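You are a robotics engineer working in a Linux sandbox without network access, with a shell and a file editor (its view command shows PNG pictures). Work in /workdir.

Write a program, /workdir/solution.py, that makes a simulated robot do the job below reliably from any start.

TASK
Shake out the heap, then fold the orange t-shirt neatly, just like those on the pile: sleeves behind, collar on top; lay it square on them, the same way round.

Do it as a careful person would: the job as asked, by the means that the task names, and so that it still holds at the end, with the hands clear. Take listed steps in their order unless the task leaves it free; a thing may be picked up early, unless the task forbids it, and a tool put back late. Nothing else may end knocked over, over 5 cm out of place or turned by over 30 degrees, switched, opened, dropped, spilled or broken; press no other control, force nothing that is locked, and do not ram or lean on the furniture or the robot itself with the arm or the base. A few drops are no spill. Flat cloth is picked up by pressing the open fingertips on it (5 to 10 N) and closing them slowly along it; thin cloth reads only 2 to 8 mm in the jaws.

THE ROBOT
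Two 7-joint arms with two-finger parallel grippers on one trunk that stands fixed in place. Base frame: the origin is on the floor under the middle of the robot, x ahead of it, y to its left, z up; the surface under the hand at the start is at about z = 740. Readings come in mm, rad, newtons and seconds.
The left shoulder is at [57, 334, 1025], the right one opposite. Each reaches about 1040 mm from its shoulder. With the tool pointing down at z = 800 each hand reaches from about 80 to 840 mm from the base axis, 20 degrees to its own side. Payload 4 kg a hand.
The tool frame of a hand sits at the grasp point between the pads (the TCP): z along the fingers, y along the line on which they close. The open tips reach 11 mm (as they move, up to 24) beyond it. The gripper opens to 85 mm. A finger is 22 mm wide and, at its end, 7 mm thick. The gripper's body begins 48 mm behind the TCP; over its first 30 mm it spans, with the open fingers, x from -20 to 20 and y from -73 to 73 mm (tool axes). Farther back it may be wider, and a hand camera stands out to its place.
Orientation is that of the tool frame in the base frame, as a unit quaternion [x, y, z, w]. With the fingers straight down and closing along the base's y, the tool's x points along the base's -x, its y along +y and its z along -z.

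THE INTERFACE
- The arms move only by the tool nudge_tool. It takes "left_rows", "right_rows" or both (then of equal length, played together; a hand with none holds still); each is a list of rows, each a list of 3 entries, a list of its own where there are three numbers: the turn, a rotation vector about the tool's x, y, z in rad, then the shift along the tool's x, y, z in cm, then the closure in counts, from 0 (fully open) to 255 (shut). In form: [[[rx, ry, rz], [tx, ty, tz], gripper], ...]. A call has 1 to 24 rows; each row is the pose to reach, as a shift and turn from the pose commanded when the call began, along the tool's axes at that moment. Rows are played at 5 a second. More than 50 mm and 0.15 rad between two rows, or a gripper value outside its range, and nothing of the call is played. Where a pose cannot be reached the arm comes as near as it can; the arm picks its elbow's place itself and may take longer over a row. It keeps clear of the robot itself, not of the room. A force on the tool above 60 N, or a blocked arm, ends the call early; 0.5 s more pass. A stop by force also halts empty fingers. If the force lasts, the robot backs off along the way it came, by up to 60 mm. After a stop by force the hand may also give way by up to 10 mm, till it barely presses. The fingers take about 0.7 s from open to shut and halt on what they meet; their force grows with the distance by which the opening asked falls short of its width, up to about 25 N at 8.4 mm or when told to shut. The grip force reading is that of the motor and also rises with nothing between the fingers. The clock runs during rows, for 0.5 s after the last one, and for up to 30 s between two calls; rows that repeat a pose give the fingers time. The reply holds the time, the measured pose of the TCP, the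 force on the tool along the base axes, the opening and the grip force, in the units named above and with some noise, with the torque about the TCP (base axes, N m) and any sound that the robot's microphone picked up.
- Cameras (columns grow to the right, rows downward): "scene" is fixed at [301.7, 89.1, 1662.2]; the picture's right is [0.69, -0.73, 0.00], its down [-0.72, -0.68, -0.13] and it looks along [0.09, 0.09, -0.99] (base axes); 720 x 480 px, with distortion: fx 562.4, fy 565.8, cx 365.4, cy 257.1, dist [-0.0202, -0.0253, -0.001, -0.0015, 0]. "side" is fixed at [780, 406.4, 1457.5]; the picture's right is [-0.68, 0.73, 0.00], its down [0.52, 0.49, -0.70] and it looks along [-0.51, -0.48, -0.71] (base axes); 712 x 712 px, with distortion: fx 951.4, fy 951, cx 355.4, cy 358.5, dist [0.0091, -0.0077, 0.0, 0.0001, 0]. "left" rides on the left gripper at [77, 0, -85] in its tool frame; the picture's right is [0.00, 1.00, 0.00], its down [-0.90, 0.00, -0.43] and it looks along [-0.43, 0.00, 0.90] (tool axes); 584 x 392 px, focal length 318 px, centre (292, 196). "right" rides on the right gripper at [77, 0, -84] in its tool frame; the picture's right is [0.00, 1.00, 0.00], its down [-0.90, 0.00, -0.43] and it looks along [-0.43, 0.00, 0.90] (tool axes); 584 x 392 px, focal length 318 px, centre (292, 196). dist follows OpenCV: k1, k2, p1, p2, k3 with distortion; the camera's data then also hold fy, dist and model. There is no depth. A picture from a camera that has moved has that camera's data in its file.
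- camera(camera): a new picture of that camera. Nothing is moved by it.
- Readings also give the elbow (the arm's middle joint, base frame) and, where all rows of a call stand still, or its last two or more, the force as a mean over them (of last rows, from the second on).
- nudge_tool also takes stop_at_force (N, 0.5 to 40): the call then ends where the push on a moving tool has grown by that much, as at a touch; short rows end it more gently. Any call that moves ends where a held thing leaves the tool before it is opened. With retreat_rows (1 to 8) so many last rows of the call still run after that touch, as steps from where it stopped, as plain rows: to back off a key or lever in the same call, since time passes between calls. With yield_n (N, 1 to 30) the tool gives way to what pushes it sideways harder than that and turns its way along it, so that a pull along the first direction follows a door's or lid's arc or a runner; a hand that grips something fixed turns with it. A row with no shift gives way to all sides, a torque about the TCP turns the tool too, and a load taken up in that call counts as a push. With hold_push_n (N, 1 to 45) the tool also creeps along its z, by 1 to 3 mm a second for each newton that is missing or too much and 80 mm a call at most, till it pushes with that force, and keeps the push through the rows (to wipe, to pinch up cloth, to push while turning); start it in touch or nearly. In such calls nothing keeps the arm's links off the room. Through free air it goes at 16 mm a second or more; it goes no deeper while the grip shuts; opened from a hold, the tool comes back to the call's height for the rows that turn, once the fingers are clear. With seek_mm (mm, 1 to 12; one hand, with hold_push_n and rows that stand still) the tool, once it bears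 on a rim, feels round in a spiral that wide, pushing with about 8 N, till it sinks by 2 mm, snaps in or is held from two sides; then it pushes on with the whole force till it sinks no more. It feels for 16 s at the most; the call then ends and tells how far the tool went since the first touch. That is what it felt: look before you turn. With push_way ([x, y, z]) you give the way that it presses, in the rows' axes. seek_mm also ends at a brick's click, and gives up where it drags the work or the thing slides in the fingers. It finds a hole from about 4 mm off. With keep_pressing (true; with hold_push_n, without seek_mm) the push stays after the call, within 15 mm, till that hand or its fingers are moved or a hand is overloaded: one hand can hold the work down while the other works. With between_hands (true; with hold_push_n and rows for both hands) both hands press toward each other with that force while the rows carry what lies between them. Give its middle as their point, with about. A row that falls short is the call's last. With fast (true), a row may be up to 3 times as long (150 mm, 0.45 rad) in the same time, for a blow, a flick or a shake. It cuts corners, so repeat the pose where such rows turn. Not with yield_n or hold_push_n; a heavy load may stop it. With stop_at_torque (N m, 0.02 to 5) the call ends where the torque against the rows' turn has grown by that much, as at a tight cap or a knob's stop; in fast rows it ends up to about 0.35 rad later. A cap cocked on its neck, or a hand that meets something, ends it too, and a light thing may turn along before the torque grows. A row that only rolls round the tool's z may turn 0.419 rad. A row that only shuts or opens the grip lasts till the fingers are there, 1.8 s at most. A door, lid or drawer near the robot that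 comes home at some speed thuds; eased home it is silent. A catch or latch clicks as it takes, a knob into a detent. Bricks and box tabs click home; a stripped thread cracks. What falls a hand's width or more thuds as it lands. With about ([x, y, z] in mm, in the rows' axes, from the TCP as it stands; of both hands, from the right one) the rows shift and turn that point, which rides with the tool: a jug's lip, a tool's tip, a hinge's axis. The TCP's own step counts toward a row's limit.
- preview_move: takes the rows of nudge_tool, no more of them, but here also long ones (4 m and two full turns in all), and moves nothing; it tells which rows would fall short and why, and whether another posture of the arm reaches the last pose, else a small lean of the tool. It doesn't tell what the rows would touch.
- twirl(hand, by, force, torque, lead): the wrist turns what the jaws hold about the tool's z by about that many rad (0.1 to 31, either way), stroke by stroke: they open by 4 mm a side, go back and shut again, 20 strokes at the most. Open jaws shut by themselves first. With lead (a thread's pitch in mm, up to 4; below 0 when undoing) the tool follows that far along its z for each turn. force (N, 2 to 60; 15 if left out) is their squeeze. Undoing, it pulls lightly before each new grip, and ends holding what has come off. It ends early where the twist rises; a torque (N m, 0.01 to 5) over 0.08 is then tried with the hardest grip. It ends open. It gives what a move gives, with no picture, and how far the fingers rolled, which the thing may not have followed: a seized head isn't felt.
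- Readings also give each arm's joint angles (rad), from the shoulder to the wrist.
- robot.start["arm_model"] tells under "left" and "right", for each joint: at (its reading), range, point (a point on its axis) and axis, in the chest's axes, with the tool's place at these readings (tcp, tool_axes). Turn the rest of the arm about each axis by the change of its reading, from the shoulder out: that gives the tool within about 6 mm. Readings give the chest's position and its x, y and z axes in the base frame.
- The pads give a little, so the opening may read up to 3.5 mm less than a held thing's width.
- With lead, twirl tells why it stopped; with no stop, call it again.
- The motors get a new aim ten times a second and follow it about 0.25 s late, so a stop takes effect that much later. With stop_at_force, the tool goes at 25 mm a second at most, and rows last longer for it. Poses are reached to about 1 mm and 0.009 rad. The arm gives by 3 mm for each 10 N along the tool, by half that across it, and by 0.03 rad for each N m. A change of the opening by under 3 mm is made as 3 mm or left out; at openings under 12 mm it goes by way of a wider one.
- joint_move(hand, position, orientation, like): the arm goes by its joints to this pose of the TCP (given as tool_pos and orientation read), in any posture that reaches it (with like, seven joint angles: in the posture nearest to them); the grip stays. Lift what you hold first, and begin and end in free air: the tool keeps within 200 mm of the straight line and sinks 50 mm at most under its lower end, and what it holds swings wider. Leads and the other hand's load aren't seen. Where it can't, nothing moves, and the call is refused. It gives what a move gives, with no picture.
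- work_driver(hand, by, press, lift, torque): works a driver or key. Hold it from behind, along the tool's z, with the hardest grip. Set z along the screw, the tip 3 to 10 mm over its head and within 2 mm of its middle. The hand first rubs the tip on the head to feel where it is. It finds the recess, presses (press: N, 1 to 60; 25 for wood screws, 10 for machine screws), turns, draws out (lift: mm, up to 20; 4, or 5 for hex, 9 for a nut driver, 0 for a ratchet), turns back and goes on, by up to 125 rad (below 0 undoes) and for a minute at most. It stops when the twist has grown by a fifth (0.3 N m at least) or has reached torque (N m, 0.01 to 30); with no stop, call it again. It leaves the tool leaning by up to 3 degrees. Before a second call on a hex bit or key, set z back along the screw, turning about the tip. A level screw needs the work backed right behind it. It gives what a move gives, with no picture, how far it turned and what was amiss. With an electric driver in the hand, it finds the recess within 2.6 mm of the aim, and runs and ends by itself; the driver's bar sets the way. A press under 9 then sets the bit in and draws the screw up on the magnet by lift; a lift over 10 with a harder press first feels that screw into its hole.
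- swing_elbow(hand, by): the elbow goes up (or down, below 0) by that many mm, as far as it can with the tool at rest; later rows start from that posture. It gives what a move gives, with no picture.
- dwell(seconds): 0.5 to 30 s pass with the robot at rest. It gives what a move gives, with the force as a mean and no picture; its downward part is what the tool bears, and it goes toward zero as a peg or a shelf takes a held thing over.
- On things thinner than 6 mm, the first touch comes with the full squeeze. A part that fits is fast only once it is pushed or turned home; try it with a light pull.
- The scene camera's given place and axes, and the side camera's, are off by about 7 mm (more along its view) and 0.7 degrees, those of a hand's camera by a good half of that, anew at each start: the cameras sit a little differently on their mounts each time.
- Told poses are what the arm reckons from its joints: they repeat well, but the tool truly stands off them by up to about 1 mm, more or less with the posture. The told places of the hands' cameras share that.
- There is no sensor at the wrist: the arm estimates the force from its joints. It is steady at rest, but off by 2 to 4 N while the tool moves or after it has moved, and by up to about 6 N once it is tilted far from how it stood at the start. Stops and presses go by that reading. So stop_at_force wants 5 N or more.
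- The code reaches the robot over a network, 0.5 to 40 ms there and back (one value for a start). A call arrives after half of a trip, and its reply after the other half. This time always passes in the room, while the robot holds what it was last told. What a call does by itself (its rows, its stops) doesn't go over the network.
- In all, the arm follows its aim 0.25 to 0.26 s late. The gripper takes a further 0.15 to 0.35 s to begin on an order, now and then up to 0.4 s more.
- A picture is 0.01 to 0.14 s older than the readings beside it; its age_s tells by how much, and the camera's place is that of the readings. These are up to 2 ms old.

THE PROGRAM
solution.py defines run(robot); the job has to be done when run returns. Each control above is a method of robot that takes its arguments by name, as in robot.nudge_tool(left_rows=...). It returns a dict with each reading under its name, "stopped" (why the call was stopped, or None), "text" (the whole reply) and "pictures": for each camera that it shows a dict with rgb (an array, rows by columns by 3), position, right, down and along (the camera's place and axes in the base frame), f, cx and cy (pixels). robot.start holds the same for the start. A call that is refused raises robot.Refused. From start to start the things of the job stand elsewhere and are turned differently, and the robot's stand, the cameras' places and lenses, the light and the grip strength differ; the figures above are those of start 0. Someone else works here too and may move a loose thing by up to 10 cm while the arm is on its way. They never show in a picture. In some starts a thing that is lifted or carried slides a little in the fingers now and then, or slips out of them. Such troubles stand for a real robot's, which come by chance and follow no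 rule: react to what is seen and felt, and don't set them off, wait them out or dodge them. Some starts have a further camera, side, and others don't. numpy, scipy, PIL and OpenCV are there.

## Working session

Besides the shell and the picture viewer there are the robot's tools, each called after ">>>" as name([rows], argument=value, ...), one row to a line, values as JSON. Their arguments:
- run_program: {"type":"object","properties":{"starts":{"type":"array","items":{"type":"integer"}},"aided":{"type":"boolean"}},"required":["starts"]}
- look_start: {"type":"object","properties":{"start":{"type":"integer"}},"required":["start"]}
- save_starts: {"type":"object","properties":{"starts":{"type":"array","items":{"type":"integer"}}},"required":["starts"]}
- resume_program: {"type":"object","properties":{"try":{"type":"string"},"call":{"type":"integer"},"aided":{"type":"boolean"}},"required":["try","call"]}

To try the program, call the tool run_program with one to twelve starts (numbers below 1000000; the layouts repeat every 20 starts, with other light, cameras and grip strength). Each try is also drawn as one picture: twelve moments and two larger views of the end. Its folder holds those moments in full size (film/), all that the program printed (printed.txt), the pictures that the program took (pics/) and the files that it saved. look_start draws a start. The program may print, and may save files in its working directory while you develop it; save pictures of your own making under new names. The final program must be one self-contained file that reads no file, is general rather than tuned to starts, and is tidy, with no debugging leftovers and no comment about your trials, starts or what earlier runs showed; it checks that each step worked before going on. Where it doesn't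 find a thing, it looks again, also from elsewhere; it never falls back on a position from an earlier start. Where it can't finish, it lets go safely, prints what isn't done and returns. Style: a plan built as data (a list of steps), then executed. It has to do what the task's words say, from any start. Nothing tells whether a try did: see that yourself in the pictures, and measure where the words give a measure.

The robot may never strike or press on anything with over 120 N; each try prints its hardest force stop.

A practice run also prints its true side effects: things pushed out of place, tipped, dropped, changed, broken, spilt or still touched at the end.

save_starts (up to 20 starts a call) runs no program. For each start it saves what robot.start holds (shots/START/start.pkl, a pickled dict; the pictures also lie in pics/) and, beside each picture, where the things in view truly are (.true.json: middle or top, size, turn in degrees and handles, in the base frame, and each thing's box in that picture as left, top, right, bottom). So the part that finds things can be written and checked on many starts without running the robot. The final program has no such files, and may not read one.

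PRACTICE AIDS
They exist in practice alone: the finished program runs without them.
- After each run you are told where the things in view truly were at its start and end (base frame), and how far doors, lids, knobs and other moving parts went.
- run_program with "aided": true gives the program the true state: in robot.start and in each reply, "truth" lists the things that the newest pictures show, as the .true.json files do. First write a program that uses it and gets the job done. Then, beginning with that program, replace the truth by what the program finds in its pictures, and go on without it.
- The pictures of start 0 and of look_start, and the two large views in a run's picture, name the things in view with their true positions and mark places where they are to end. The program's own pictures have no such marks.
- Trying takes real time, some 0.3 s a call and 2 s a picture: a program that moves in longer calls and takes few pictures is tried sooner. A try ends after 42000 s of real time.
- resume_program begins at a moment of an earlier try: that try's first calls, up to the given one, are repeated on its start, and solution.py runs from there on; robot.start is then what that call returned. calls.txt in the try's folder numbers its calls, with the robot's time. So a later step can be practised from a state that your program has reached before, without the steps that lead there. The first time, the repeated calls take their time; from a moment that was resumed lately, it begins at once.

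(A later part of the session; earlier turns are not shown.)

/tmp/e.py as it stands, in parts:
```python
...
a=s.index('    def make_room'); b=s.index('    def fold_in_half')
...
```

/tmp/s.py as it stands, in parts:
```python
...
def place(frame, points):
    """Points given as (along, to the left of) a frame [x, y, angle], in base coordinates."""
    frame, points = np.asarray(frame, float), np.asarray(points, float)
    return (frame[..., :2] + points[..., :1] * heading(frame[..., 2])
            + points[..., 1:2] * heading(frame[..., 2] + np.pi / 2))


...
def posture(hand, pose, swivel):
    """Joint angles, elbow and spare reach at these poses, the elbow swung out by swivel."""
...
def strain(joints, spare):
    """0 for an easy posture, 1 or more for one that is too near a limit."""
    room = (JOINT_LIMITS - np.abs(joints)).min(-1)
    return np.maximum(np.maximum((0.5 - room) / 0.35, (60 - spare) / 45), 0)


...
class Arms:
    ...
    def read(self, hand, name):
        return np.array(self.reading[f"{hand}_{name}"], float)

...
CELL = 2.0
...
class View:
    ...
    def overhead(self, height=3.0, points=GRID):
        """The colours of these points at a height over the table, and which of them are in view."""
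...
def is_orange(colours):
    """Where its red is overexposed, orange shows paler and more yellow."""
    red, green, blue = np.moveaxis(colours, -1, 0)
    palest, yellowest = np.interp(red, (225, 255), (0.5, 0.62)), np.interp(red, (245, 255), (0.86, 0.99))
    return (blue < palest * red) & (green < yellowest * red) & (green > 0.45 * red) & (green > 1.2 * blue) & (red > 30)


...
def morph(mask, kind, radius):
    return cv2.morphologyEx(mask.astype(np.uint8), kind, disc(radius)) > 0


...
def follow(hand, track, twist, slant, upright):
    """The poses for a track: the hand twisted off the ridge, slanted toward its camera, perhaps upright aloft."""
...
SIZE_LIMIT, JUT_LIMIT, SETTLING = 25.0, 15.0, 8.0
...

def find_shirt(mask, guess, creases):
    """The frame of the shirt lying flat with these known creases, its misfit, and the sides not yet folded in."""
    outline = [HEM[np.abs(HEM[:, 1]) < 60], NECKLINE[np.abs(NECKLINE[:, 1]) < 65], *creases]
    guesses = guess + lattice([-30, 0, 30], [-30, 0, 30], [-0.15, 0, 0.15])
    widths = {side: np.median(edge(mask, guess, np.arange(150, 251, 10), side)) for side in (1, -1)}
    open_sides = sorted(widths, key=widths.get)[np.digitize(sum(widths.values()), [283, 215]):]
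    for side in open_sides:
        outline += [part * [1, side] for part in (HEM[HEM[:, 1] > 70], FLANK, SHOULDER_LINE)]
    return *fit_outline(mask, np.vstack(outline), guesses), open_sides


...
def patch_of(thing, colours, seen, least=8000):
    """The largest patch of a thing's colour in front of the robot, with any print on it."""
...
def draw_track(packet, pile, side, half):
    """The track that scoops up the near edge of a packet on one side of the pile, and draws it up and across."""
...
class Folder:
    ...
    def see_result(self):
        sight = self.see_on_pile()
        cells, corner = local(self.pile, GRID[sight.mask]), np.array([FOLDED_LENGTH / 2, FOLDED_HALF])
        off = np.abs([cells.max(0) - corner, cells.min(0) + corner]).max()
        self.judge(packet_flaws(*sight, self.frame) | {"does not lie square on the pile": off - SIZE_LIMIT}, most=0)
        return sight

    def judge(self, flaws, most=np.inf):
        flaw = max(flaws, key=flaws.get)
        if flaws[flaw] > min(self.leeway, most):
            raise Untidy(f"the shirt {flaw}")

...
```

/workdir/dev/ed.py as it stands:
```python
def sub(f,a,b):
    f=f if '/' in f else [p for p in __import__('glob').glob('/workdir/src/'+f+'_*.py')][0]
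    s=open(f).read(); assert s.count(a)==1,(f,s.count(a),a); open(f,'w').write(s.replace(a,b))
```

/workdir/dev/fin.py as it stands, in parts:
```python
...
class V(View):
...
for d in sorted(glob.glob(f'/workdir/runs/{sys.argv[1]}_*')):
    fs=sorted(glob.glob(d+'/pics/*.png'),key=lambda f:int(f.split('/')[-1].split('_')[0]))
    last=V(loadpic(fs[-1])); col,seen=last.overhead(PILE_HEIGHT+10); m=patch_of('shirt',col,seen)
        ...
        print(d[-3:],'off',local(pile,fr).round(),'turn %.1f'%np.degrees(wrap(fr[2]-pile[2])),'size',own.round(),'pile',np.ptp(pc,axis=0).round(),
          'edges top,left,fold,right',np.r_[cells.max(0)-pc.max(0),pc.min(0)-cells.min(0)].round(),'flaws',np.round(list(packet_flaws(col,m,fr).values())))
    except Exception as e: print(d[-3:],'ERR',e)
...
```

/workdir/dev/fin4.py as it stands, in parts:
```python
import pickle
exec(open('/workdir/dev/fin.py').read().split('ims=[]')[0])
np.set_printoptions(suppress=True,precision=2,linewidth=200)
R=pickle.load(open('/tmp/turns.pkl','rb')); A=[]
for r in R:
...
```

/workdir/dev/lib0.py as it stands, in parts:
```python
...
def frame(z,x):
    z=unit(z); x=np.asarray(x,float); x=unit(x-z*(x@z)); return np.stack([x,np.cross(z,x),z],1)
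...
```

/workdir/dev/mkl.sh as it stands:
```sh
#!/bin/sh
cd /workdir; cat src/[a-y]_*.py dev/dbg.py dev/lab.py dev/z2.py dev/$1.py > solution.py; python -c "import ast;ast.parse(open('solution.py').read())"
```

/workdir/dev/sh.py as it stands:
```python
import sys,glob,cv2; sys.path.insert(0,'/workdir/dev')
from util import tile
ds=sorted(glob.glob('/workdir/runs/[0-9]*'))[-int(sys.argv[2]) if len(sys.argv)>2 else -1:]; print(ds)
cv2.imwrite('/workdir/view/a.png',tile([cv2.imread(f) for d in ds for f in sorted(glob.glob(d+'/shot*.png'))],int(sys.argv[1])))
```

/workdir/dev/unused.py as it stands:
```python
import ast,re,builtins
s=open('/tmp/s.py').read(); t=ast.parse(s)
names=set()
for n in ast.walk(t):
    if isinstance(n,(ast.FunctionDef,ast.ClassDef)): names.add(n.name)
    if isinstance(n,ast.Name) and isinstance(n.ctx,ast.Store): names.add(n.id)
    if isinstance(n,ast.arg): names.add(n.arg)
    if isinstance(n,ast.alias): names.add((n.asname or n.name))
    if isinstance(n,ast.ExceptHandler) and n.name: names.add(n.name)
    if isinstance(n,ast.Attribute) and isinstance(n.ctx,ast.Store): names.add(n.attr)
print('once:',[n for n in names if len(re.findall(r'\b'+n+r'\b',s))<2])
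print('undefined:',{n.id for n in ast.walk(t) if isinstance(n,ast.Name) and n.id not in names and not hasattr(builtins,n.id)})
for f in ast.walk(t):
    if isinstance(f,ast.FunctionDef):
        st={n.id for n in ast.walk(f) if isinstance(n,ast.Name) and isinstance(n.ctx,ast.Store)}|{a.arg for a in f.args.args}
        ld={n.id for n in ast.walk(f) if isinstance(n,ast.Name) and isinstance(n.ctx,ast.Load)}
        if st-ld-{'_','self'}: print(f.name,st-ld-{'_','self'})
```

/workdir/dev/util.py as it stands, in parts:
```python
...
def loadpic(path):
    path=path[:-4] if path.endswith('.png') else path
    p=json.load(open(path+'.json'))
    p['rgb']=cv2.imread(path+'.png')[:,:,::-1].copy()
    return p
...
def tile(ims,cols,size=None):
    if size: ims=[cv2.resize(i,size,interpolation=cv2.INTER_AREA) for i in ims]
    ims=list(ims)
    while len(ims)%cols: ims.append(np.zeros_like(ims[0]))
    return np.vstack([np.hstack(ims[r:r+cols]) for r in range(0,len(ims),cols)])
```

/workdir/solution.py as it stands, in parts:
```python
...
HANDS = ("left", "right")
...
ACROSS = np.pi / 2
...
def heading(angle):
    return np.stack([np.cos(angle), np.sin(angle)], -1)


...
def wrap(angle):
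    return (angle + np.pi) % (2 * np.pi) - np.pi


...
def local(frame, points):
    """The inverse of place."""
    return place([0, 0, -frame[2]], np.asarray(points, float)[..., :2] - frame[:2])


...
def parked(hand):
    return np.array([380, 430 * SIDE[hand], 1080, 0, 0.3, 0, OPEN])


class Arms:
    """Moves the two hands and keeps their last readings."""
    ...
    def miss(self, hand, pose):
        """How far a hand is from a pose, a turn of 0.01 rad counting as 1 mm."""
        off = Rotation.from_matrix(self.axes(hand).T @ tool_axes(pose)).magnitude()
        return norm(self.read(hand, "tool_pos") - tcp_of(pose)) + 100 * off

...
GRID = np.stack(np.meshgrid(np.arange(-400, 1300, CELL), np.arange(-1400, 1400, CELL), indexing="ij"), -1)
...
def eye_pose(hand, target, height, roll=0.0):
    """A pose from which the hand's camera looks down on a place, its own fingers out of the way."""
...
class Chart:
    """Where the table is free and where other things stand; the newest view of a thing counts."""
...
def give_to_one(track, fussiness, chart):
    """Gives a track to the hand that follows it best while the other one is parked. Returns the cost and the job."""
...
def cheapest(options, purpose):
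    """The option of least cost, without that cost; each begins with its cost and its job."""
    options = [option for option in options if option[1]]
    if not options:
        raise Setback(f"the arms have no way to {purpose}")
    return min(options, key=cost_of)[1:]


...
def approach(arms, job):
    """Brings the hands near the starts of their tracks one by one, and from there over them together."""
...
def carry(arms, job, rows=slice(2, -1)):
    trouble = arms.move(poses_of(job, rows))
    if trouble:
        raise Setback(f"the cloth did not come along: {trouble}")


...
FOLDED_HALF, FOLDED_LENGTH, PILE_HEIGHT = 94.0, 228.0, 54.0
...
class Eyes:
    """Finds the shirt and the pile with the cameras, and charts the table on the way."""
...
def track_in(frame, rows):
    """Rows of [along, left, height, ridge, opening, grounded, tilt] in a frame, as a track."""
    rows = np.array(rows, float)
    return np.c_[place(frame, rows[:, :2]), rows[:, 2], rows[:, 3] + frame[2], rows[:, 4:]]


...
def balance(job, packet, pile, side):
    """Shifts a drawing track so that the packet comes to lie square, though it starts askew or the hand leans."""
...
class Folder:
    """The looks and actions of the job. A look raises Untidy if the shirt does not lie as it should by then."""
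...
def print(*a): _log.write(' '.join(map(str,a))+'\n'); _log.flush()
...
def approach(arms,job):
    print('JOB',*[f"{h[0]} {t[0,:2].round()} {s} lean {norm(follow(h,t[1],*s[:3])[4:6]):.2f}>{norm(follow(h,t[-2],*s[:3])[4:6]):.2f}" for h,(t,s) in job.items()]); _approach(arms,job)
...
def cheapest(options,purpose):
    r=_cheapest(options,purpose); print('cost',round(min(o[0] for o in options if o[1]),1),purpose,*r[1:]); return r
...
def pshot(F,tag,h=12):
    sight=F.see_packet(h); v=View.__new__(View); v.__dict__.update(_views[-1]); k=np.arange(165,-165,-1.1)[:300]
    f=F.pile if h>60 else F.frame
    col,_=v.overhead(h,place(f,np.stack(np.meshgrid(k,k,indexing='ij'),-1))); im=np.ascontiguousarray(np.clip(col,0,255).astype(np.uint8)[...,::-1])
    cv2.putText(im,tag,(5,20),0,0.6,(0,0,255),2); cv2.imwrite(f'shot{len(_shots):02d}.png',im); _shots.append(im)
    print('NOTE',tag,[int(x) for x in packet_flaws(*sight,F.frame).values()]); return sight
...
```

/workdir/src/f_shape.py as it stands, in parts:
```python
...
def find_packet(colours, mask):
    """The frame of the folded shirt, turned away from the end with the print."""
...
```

View /workdir/view/a.png

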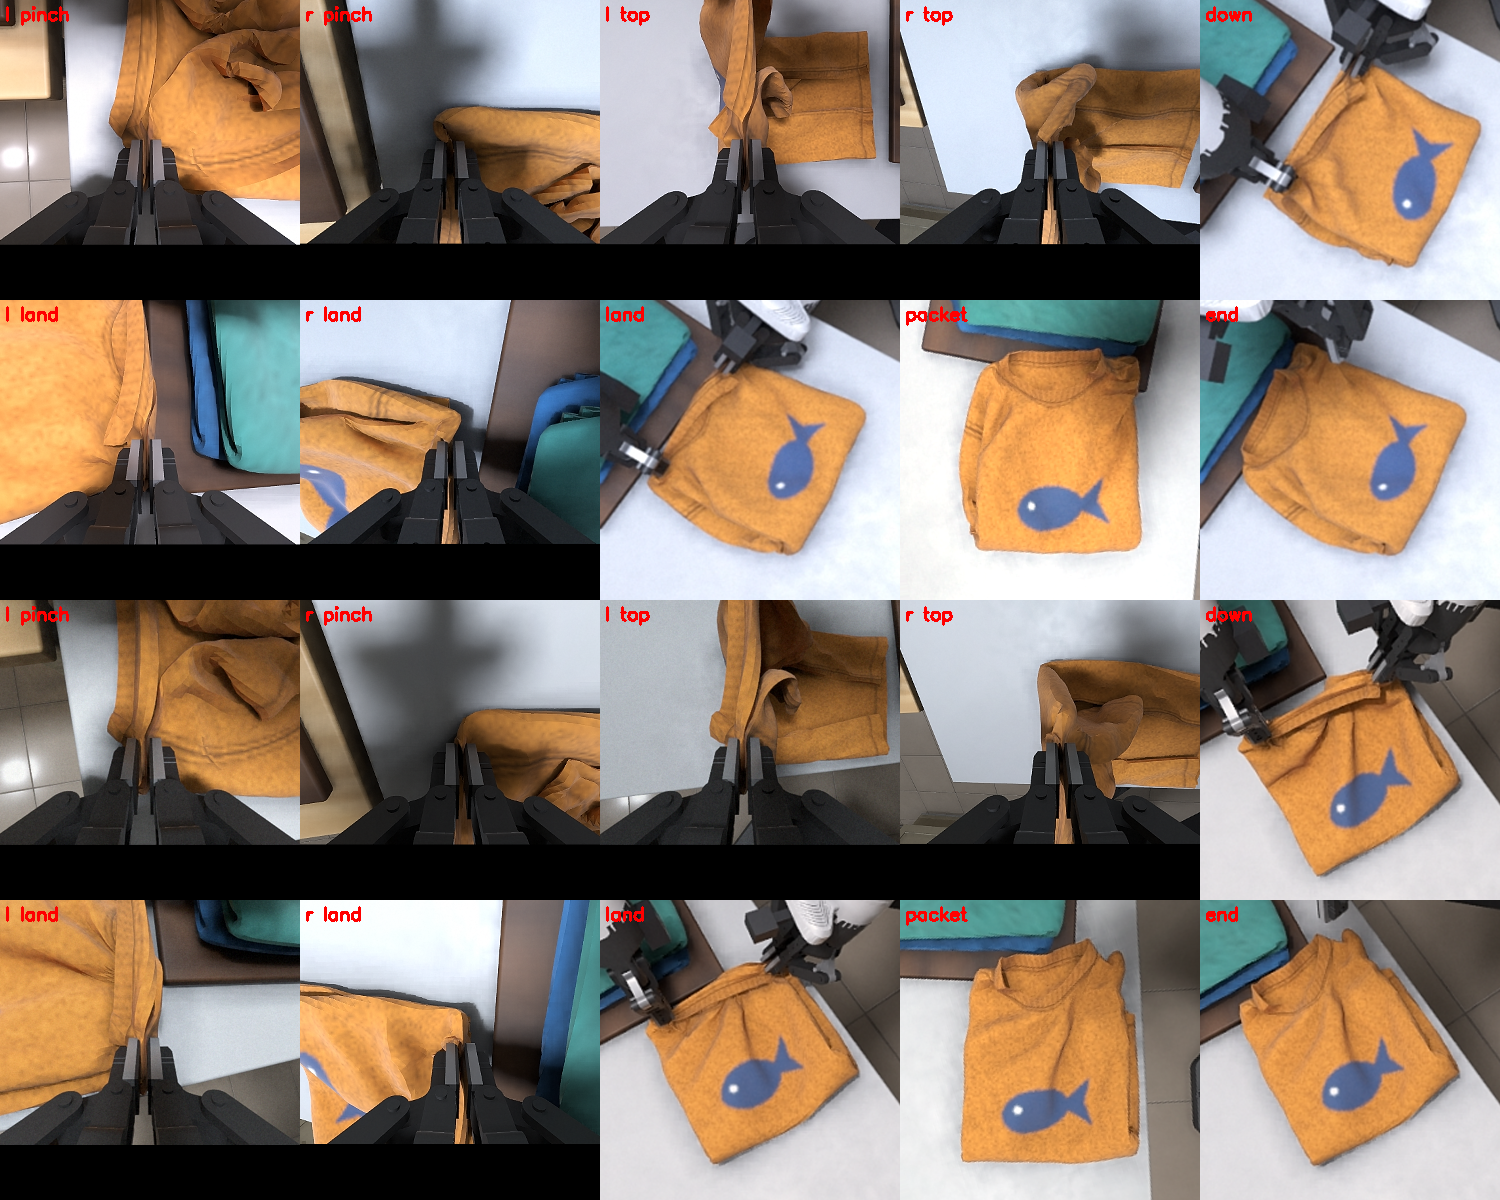

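```bash
cd /workdir; ls runs | tail -4; diff -r src src_057
```

```text
057_start257
057_start258
058_start255
059_start257
diff -r src/f_shape.py src_057/f_shape.py
9c9
< SIZE_LIMIT, JUT_LIMIT, SETTLING = 25.0, 15.0, 10.0
---
> SIZE_LIMIT, JUT_LIMIT, SETTLING = 25.0, 15.0, 8.0
200c200
<     return {"is too wide or too narrow": abs(2 * shoulders + SETTLING - 2 * FOLDED_HALF) - SIZE_LIMIT,
---
>     return {"is too wide or too narrow": abs(2 * shoulders + SETTLING / 2 - 2 * FOLDED_HALF) - SIZE_LIMIT,
diff -r src/h_tracks.py src_057/h_tracks.py
8c8
< SIDE_GRIPS, CREASES, SIDE_SLACKS = (22, 320), np.array([80.0, 85.5]), (6, 12)
---
> SIDE_GRIPS, CREASES, SIDE_SLACKS = (22, 320), np.array([82.0, 89.0]), (6, 12)
10c10
< BALANCE = -3.0
---
> BALANCE = -6.0
92,100d91
< 
< 
< def balance(job, packet, pile, side):
<     """Shifts a drawing track so that the packet comes to lie square, though it starts askew or the hand leans."""
<     for hand, (track, style) in job.items():
<         first, last = follow(hand, track[[1, -3]], *style[:3])[:, 4:6] @ heading(pile[2])
<         along = 12 * first + 32 * (first - last) + 42 * side * wrap(packet[2] - pile[2])
<         track[:, :2] += along * heading(pile[2])
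<         track[4:, :2] += side * (4 - 15 * abs(first)) * heading(pile[2] + ACROSS)
diff -r src/i_steps.py src_057/i_steps.py
287d286
<         balance(job, self.frame, self.pile, side)
```

```bash
cd /workdir && cat > dev/z5.py <<'EOF'
def onpile(robot):
    F=Folder.__new__(Folder); F.arms=A=Arms(robot); E=F.eyes=Eyes.__new__(Eyes); E.arms=A; F.chart=E.chart=Chart()
    R=[r for r in pickle.load(open('/tmp/turns.pkl','rb')) if r['d'][:3]=='057']
    h=max(HANDS,key=lambda h:A.miss(h,parked(h)))
    F.pile=min(R,key=lambda r:A.miss(h,eye_pose(h,r['pile'][:2],450)))['pile']; F.frame=F.pile.copy()
    E.mounts={h:np.zeros(2) for h in HANDS}; E.sights={}; E.shirt=np.zeros(GRID.shape[:2],bool); E.check_unmoved=lambda *a:None
    E.places={'pile':F.pile[:2],'shirt':F.pile[:2]}
    F.places={}; F.open_sides=[]; F.creases=[]; F.doubled=True; F.leeway=20; F.last_held=np.zeros((1,2)); _F[:]=[F]
    return F
def res(F,tag):
    s=pshot(F,tag,PILE_HEIGHT+10); print('RES',tag,local(F.pile,F.frame).round(),round(np.degrees(wrap(F.frame[2]-F.pile[2])),1),np.ptp(local(F.frame,GRID[s.mask]),axis=0).round())
def smooth_track(frame,strokes,ridge,h):
    rows=[]
    for spot,way in strokes:
        for rise,opening in [(50,14),(h+8,14),(h,14)]+[(h,o) for o in (26,26,38,38,50,50,60,60,69,69,77,77,84,84,84)]+[(h+14,84),(50,84),(50,14),(50,14)]:
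            rows.append([*(np.array(spot)+opening/2*heading(way)),PILE_HEIGHT+rise,ridge,opening,1,0])
    return track_in(frame,rows)
def smooth(F,strokes,ridge,h):
    job,=cheapest([give_to_one(smooth_track(F.frame,strokes,ridge,h),50,F.chart)],'smooth'); approach(F.arms,job); carry(F.arms,job,slice(None))
EOF
cat dev/z5.py > dev/z6.py; cat >> dev/z6.py <<'EOF'
def _run(robot):
    F=onpile(robot); res(F,'0')
    smooth(F,[((a,-s*2),s*ACROSS) for a in (-15,-75,30) for s in (1,-1)],0,10); res(F,'across10')
    smooth(F,[((-28,l),np.pi) for l in (-40,40)]+[((-10,l),0) for l in (-62,62)],ACROSS,10); res(F,'along10')
    smooth(F,[((a,-s*2),s*ACROSS) for a in (-15,-75) for s in (1,-1)],0,6); res(F,'across6')
EOF
sh dev/mkl.sh z6; cp /tmp/turns.pkl dev/turns.pkl; sed -i 's#/tmp/turns.pkl#/workdir/dev/turns.pkl#' dev/z5.py dev/z6.py solution.py
```

```text
(no output)
```

>>> resume_program(try="057_start255", call=131)

```text
start 255: the program ran to its end; ended at 408 s after 29 calls; force stops 0; side effects: none; picture: runs/060_start255/film.png
truly, at the start (base frame, mm): small orange t-shirt middle [530.0, -412.0, 772.0], its own corners (two of the hem, then the upper outer ends) [[572.0, -479.0, 741.0], [530.0, -419.0, 741.0], [592.0, -321.0, 741.0], [489.0, -497.0, 741.0]], the middle of its top edge [509.0, -327.0, 745.0], 21% lying open; folded teal t-shirt middle [210.0, -686.0, 783.0], turned -146.0 degrees; folded blue t-shirt middle [216.0, -695.0, 762.0], turned -148.0 degrees; linen board middle [217.0, -688.0, 746.0], turned -147.0 degrees
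truly, at the end (base frame, mm): small orange t-shirt middle [185.0, -653.0, 798.0], its own corners (two of the hem, then the upper outer ends) [[296.0, -691.0, 802.0], [152.0, -764.0, 802.0], [170.0, -737.0, 806.0], [273.0, -544.0, 769.0]], the middle of its top edge [231.0, -761.0, 795.0], 36% lying open; folded teal t-shirt middle [207.0, -682.0, 783.0], turned -137.0 degrees; folded blue t-shirt middle [214.0, -694.0, 762.0], turned -146.0 degrees; linen board middle [217.0, -688.0, 746.0], turned -147.0 degrees
```

```bash
cd /workdir; grep -E "RES|JOB|carry|!move" runs/060_*/log.txt; python dev/sh.py 4
```

```text
RES 0 [8. 7.] -7.8 [219. 204.]
JOB r [ 218. -667.] [ 0.   -0.3   0.    0.45] lean 0.30>0.26
[703] carry t 334.7 l p[ 378  430 1082] F[-0.1, 1.9, 0.8] w84.6 r p[ 230 -712  847] F[0.4, 1.2, -2.0] w13.7
RES across10 [4. 4.] -13.1 [235. 233.]
JOB r [ 165. -665.] [0.   0.   0.   0.45] lean 0.00>0.00
[316] carry t 371.3 l p[ 378  430 1082] F[-0.6, 2.3, -0.4] w84.6 r p[ 272 -655  844] F[0.3, -2.5, -0.5] w13.7
RES along10 [-13.  11.] -12.7 [223. 230.]
JOB r [ 210. -648.] [ 0.   -0.3   0.    0.45] lean 0.30>0.26
[306] carry t 406.3 l p[ 378  430 1082] F[-2.0, 0.7, 0.9] w84.6 r p[ 178 -596  847] F[-1.3, -0.6, -0.7] w14.0
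RES across6 [-21.  -2.] -11.1 [222. 255.]
['/workdir/runs/060_start255']
```

View /workdir/view/a.png

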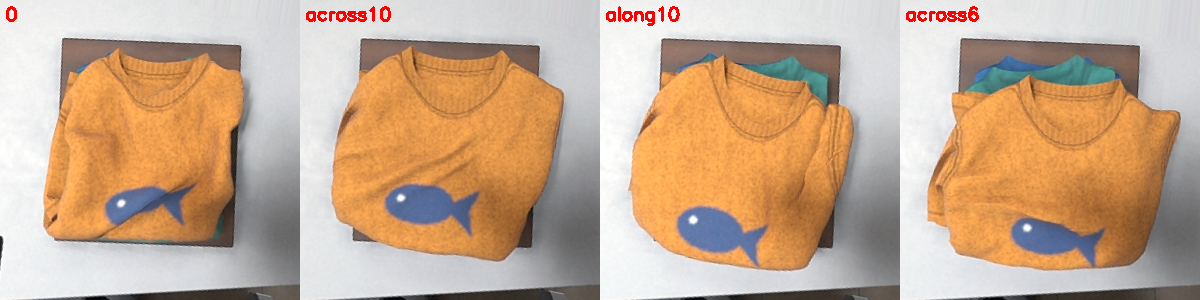

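```bash
cd /workdir; ls runs | tail -3
```

```text
058_start255
059_start257
060_start255
```

```bash
cd /workdir && cat > dev/fin5.py <<'EOF'
import pickle,os
exec(open('/workdir/dev/fin.py').read().split('ims=[]')[0])
R=pickle.load(open('/workdir/dev/turns.pkl','rb')); out=[]
if not os.path.exists('/tmp/fin5.pkl'):
    for r in R:
        d='/workdir/runs/'+r['d']
        fs=[f for f in sorted(glob.glob(d+'/pics/*.png'),key=lambda f:int(f.split('/')[-1].split('_')[0])) if 'scene' not in f and 'side' not in f]
        v=V(loadpic(fs[-1])); col,seen=v.overhead(PILE_HEIGHT+10); m=patch_of('shirt',col,seen); fr=find_packet(col,m)
        g=np.stack(np.meshgrid(np.arange(130,-130,-1.3),np.arange(130,-130,-1.3),indexing='ij'),-1)
        im=np.clip(v.overhead(PILE_HEIGHT+10,place(fr,g))[0],0,255).astype(np.uint8)[:,:,::-1].copy()
        i,j=np.round((fr[:2]-GRID[0,0])/CELL).astype(int); s=np.s_[i-100:i+100,j-100:j+100]
        out.append((r['d'],col[s].copy(),m[s].copy(),GRID[s].copy(),fr,im))
    pickle.dump(out,open('/tmp/fin5.pkl','wb'))
out=pickle.load(open('/tmp/fin5.pkl','rb')); res=[]
for d,col,m,G,fr,im in out:
    plain=morph(m&is_orange(col),cv2.MORPH_ERODE,6)&(local(fr,G)[...,0]<30+np.abs(local(fr,G)[...,1])/3)
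    shade=np.log(col[...,1]+1); w=plain.astype(np.float32)
    bl=lambda s: cv2.GaussianBlur(shade*w,(0,0),s)/(cv2.GaussianBlur(w,(0,0),s)+1e-6)
    dip=bl(5.)-bl(1.5); inner=plain&morph(m,cv2.MORPH_ERODE,20)
    res.append((100*dip[inner].std(),d,im))
ims=[]
for k,d,im in sorted(res,key=lambda r:-r[0]):
    cv2.putText(im,f'{d[-3:]} {k:.1f}',(2,12),0,0.45,(0,0,255),1); ims.append(im)
cv2.imwrite('/workdir/view/a.png',tile(ims[:40],8))
EOF
python dev/fin5.py
```

```text
(no output)
```

View /workdir/view/a.png

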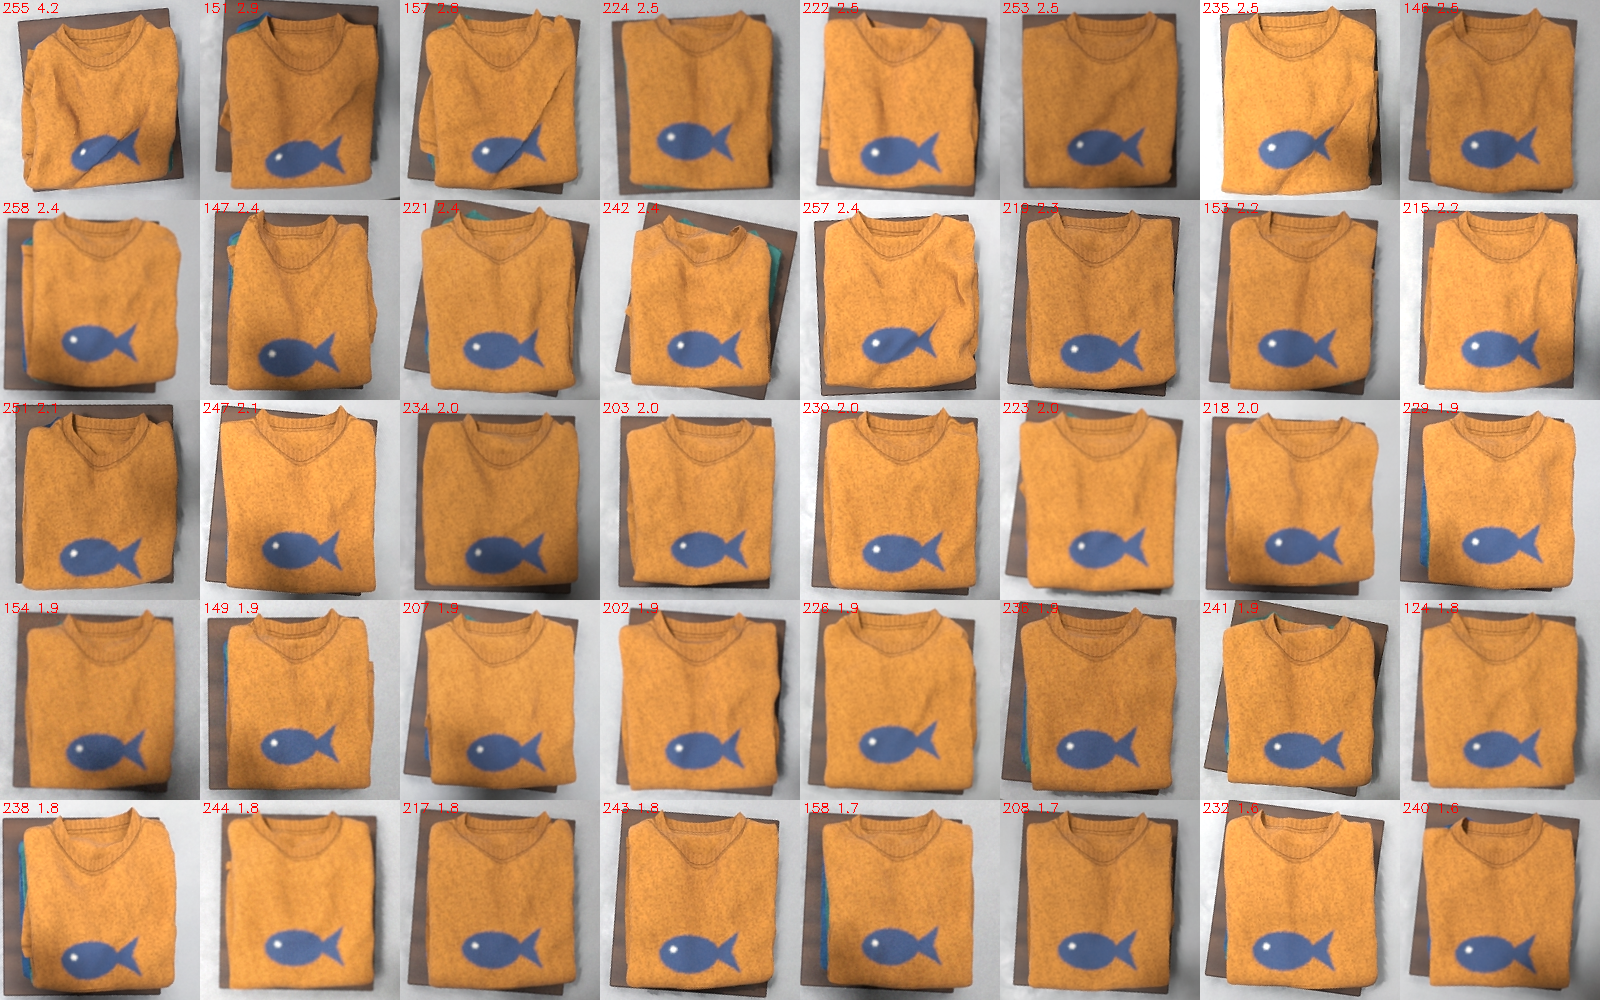

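```bash
cd /workdir && python - <<'EOF'
exec(open('dev/ed.py').read())
sub('f','''def find_shirt(mask, guess, creases):''','''def wrinkling(colours, mask, frame):
    """How unevenly a folded shirt is shaded, apart from its collar and print; under 8 where it is smooth."""
    along, left = np.moveaxis(local(frame, GRID), -1, 0)
    plain = morph(mask & is_orange(colours), cv2.MORPH_ERODE, 6) & (along < 30 + np.abs(left) / 3)
    inner, shade = plain & morph(mask, cv2.MORPH_ERODE, 20), np.log(colours[..., 1] + 1) * plain
    fine, coarse = (cv2.GaussianBlur(shade, (0, 0), size)[inner] / cv2.GaussianBlur(1.0 * plain, (0, 0), size)[inner]
                    for size in (1.5, 5.0))
    return 250 * (fine - coarse).std()


def find_shirt(mask, guess, creases):''')
sub('i','''off - SIZE_LIMIT}, most=0)
''','''off - SIZE_LIMIT}, most=0)
        self.judge({"lies askew on the pile": abs(wrap(self.frame[2] - self.pile[2])) * corner[0] - JUT_LIMIT,
                    "is wrinkled": wrinkling(*sight, self.frame) - 10})
''')
sub('h','''    """Shifts a drawing track so that the packet comes to lie square, though it starts askew or the hand leans."""''','''    """Shifts a draw_track so that the packet comes to lie square, though it starts askew or the hand leans."""''')
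EOF
sed -i "s/'flaws',np.round(list(packet_flaws(col,m,fr).values())))/'flaws',np.round(list(packet_flaws(col,m,fr).values())),'wr %.1f'%wrinkling(col,m,fr))/" dev/fin.py; python dev/fin.py 057 | sed 's/ size.*wr/ wr/'
cat src/[a-y]_*.py > solution.py && cp solution.py /tmp/s.py && python dev/unused.py; awk 'length>120' src/*.py; python - <<'EOF'
import pickle
exec(open('/workdir/solution.py').read())
np.set_printoptions(suppress=True,precision=1,linewidth=200)
c=Chart(); c.to_things=np.full(GRID.shape[:2],300.)
for r in pickle.load(open('/workdir/dev/turns.pkl','rb'))[-24:]:
    t=draw_track(r['pk'],r['pile'],1.,88); t0=t.copy(); cost,job=give_to_one(t,50,c); balance(job,r['pk'],r['pile'],1.)
    (h,(tr,st)),=job.items(); j,e,sp=posture(h,follow(h,tr,*st[:3]),st[3])
    print(r['d'],h,st,'%.1f'%cost,local(np.r_[0,0,r['pile'][2]],(tr-t0)[-1]),'turn was %.1f'%r['t'],'strain %.2f'%strain(j,sp).max())
EOF
```

```text
240 off [ 2. -5.] turn 4.2 wr 4.0
241 off [-7. -6.] turn 9.1 wr 4.7
242 off [-3.  7.] turn 9.3 wr 6.0
243 off [ 1. -2.] turn 2.1 wr 4.4
244 off [ 1. -1.] turn -1.1 wr 4.4
247 off [ 2. -0.] turn 3.3 wr 5.2
251 off [ 4. -3.] turn -1.8 wr 5.3
252 off [ 1. -2.] turn -1.1 wr 3.6
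253 off [2. 6.] turn -2.4 wr 6.3
255 off [7. 5.] turn -7.5 wr 10.4
257 off [ 4. -0.] turn -4.9 wr 6.0
258 off [  4. -10.] turn -0.1 wr 6.1
once: ['run']
undefined: set()
make_room {'sight'}
line_up {'sight'}
pat {'sight'}
stand_back {'sight'}
055_start221 right [0.  0.  0.  0.5] 0.2 [11.2 -0.1] turn was 8.8 strain 0.11
055_start222 left [0.  0.5 0.  0.5] 0.6 [ 3.6 -3.2] turn was 0.9 strain 0.22
055_start223 right [0.  0.  0.  0.5] 0.1 [0.8 3.7] turn was 5.4 strain 0.00
055_start224 right [0.  0.  0.  0.5] 0.2 [-0.  4.] turn was -4.6 strain 0.00
055_start226 right [0.  0.  0.  0.5] 0.1 [-1.4  3.5] turn was 1.5 strain 0.00
055_start229 right [0.  0.  0.  0.5] 0.2 [-6.1  3.4] turn was 1.9 strain 0.13
055_start230 right [0.  0.  0.  0.5] 0.1 [-0.4  3.8] turn was 0.6 strain 0.00
055_start232 right [0.  0.  0.  0.5] 0.2 [1.  3.6] turn was 5.7 strain 0.00
055_start234 right [0.  0.  0.  0.5] 0.1 [-5.1  3.5] turn was -1.1 strain 0.12
055_start235 right [ 0.  -0.3  0.   0.5] 0.3 [-4.3 -0.5] turn was -3.9 strain 0.00
055_start236 right [0.  0.  0.  0.5] 0.1 [0.1 4. ] turn was 4.0 strain 0.00
055_start238 left [0.  0.  0.  0.5] 0.2 [-5.6  3.9] turn was -2.3 strain 0.13
057_start240 right [0.  0.  0.  0.5] 0.2 [-0.1  4. ] turn was 4.2 strain 0.05
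057_start241 right [0.  0.  0.  0.5] 0.2 [9.6 0.5] turn was 9.1 strain 0.11
057_start242 left [0.  0.5 0.  0.5] 0.6 [ 4.5 -3.1] turn was 9.3 strain 0.21
057_start243 right [0.  0.  0.  0.5] 0.1 [1.2 3.5] turn was 2.1 strain 0.00
057_start244 right [0.  0.  0.  0.5] 0.2 [-0.2  3.9] turn was -1.1 strain 0.00
057_start247 right [0.  0.  0.  0.5] 0.1 [0.4 3.9] turn was 3.3 strain 0.01
057_start251 right [ 0.  -0.3  0.   0.5] 0.3 [-5.2 -0.4] turn was -1.8 strain 0.00
057_start252 right [0.  0.  0.  0.5] 0.2 [1.  3.6] turn was -1.1 strain 0.00
057_start253 right [0.  0.  0.  0.5] 0.1 [-0.4  3.9] turn was -2.4 strain 0.09
057_start255 right [ 0.  -0.3  0.   0.5] 0.3 [-5.9  0.1] turn was -7.5 strain 0.00
057_start257 right [0.  0.  0.  0.5] 0.1 [-0.7  3.7] turn was -4.9 strain 0.00
057_start258 left [0.  0.  0.  0.5] 0.2 [-4.1  3.6] turn was -0.1 strain 0.13
```

```bash
cd /workdir && cp -r src src_061 && cmp solution.py <(cat src/[a-y]_*.py)
```

```text
(no output)
```

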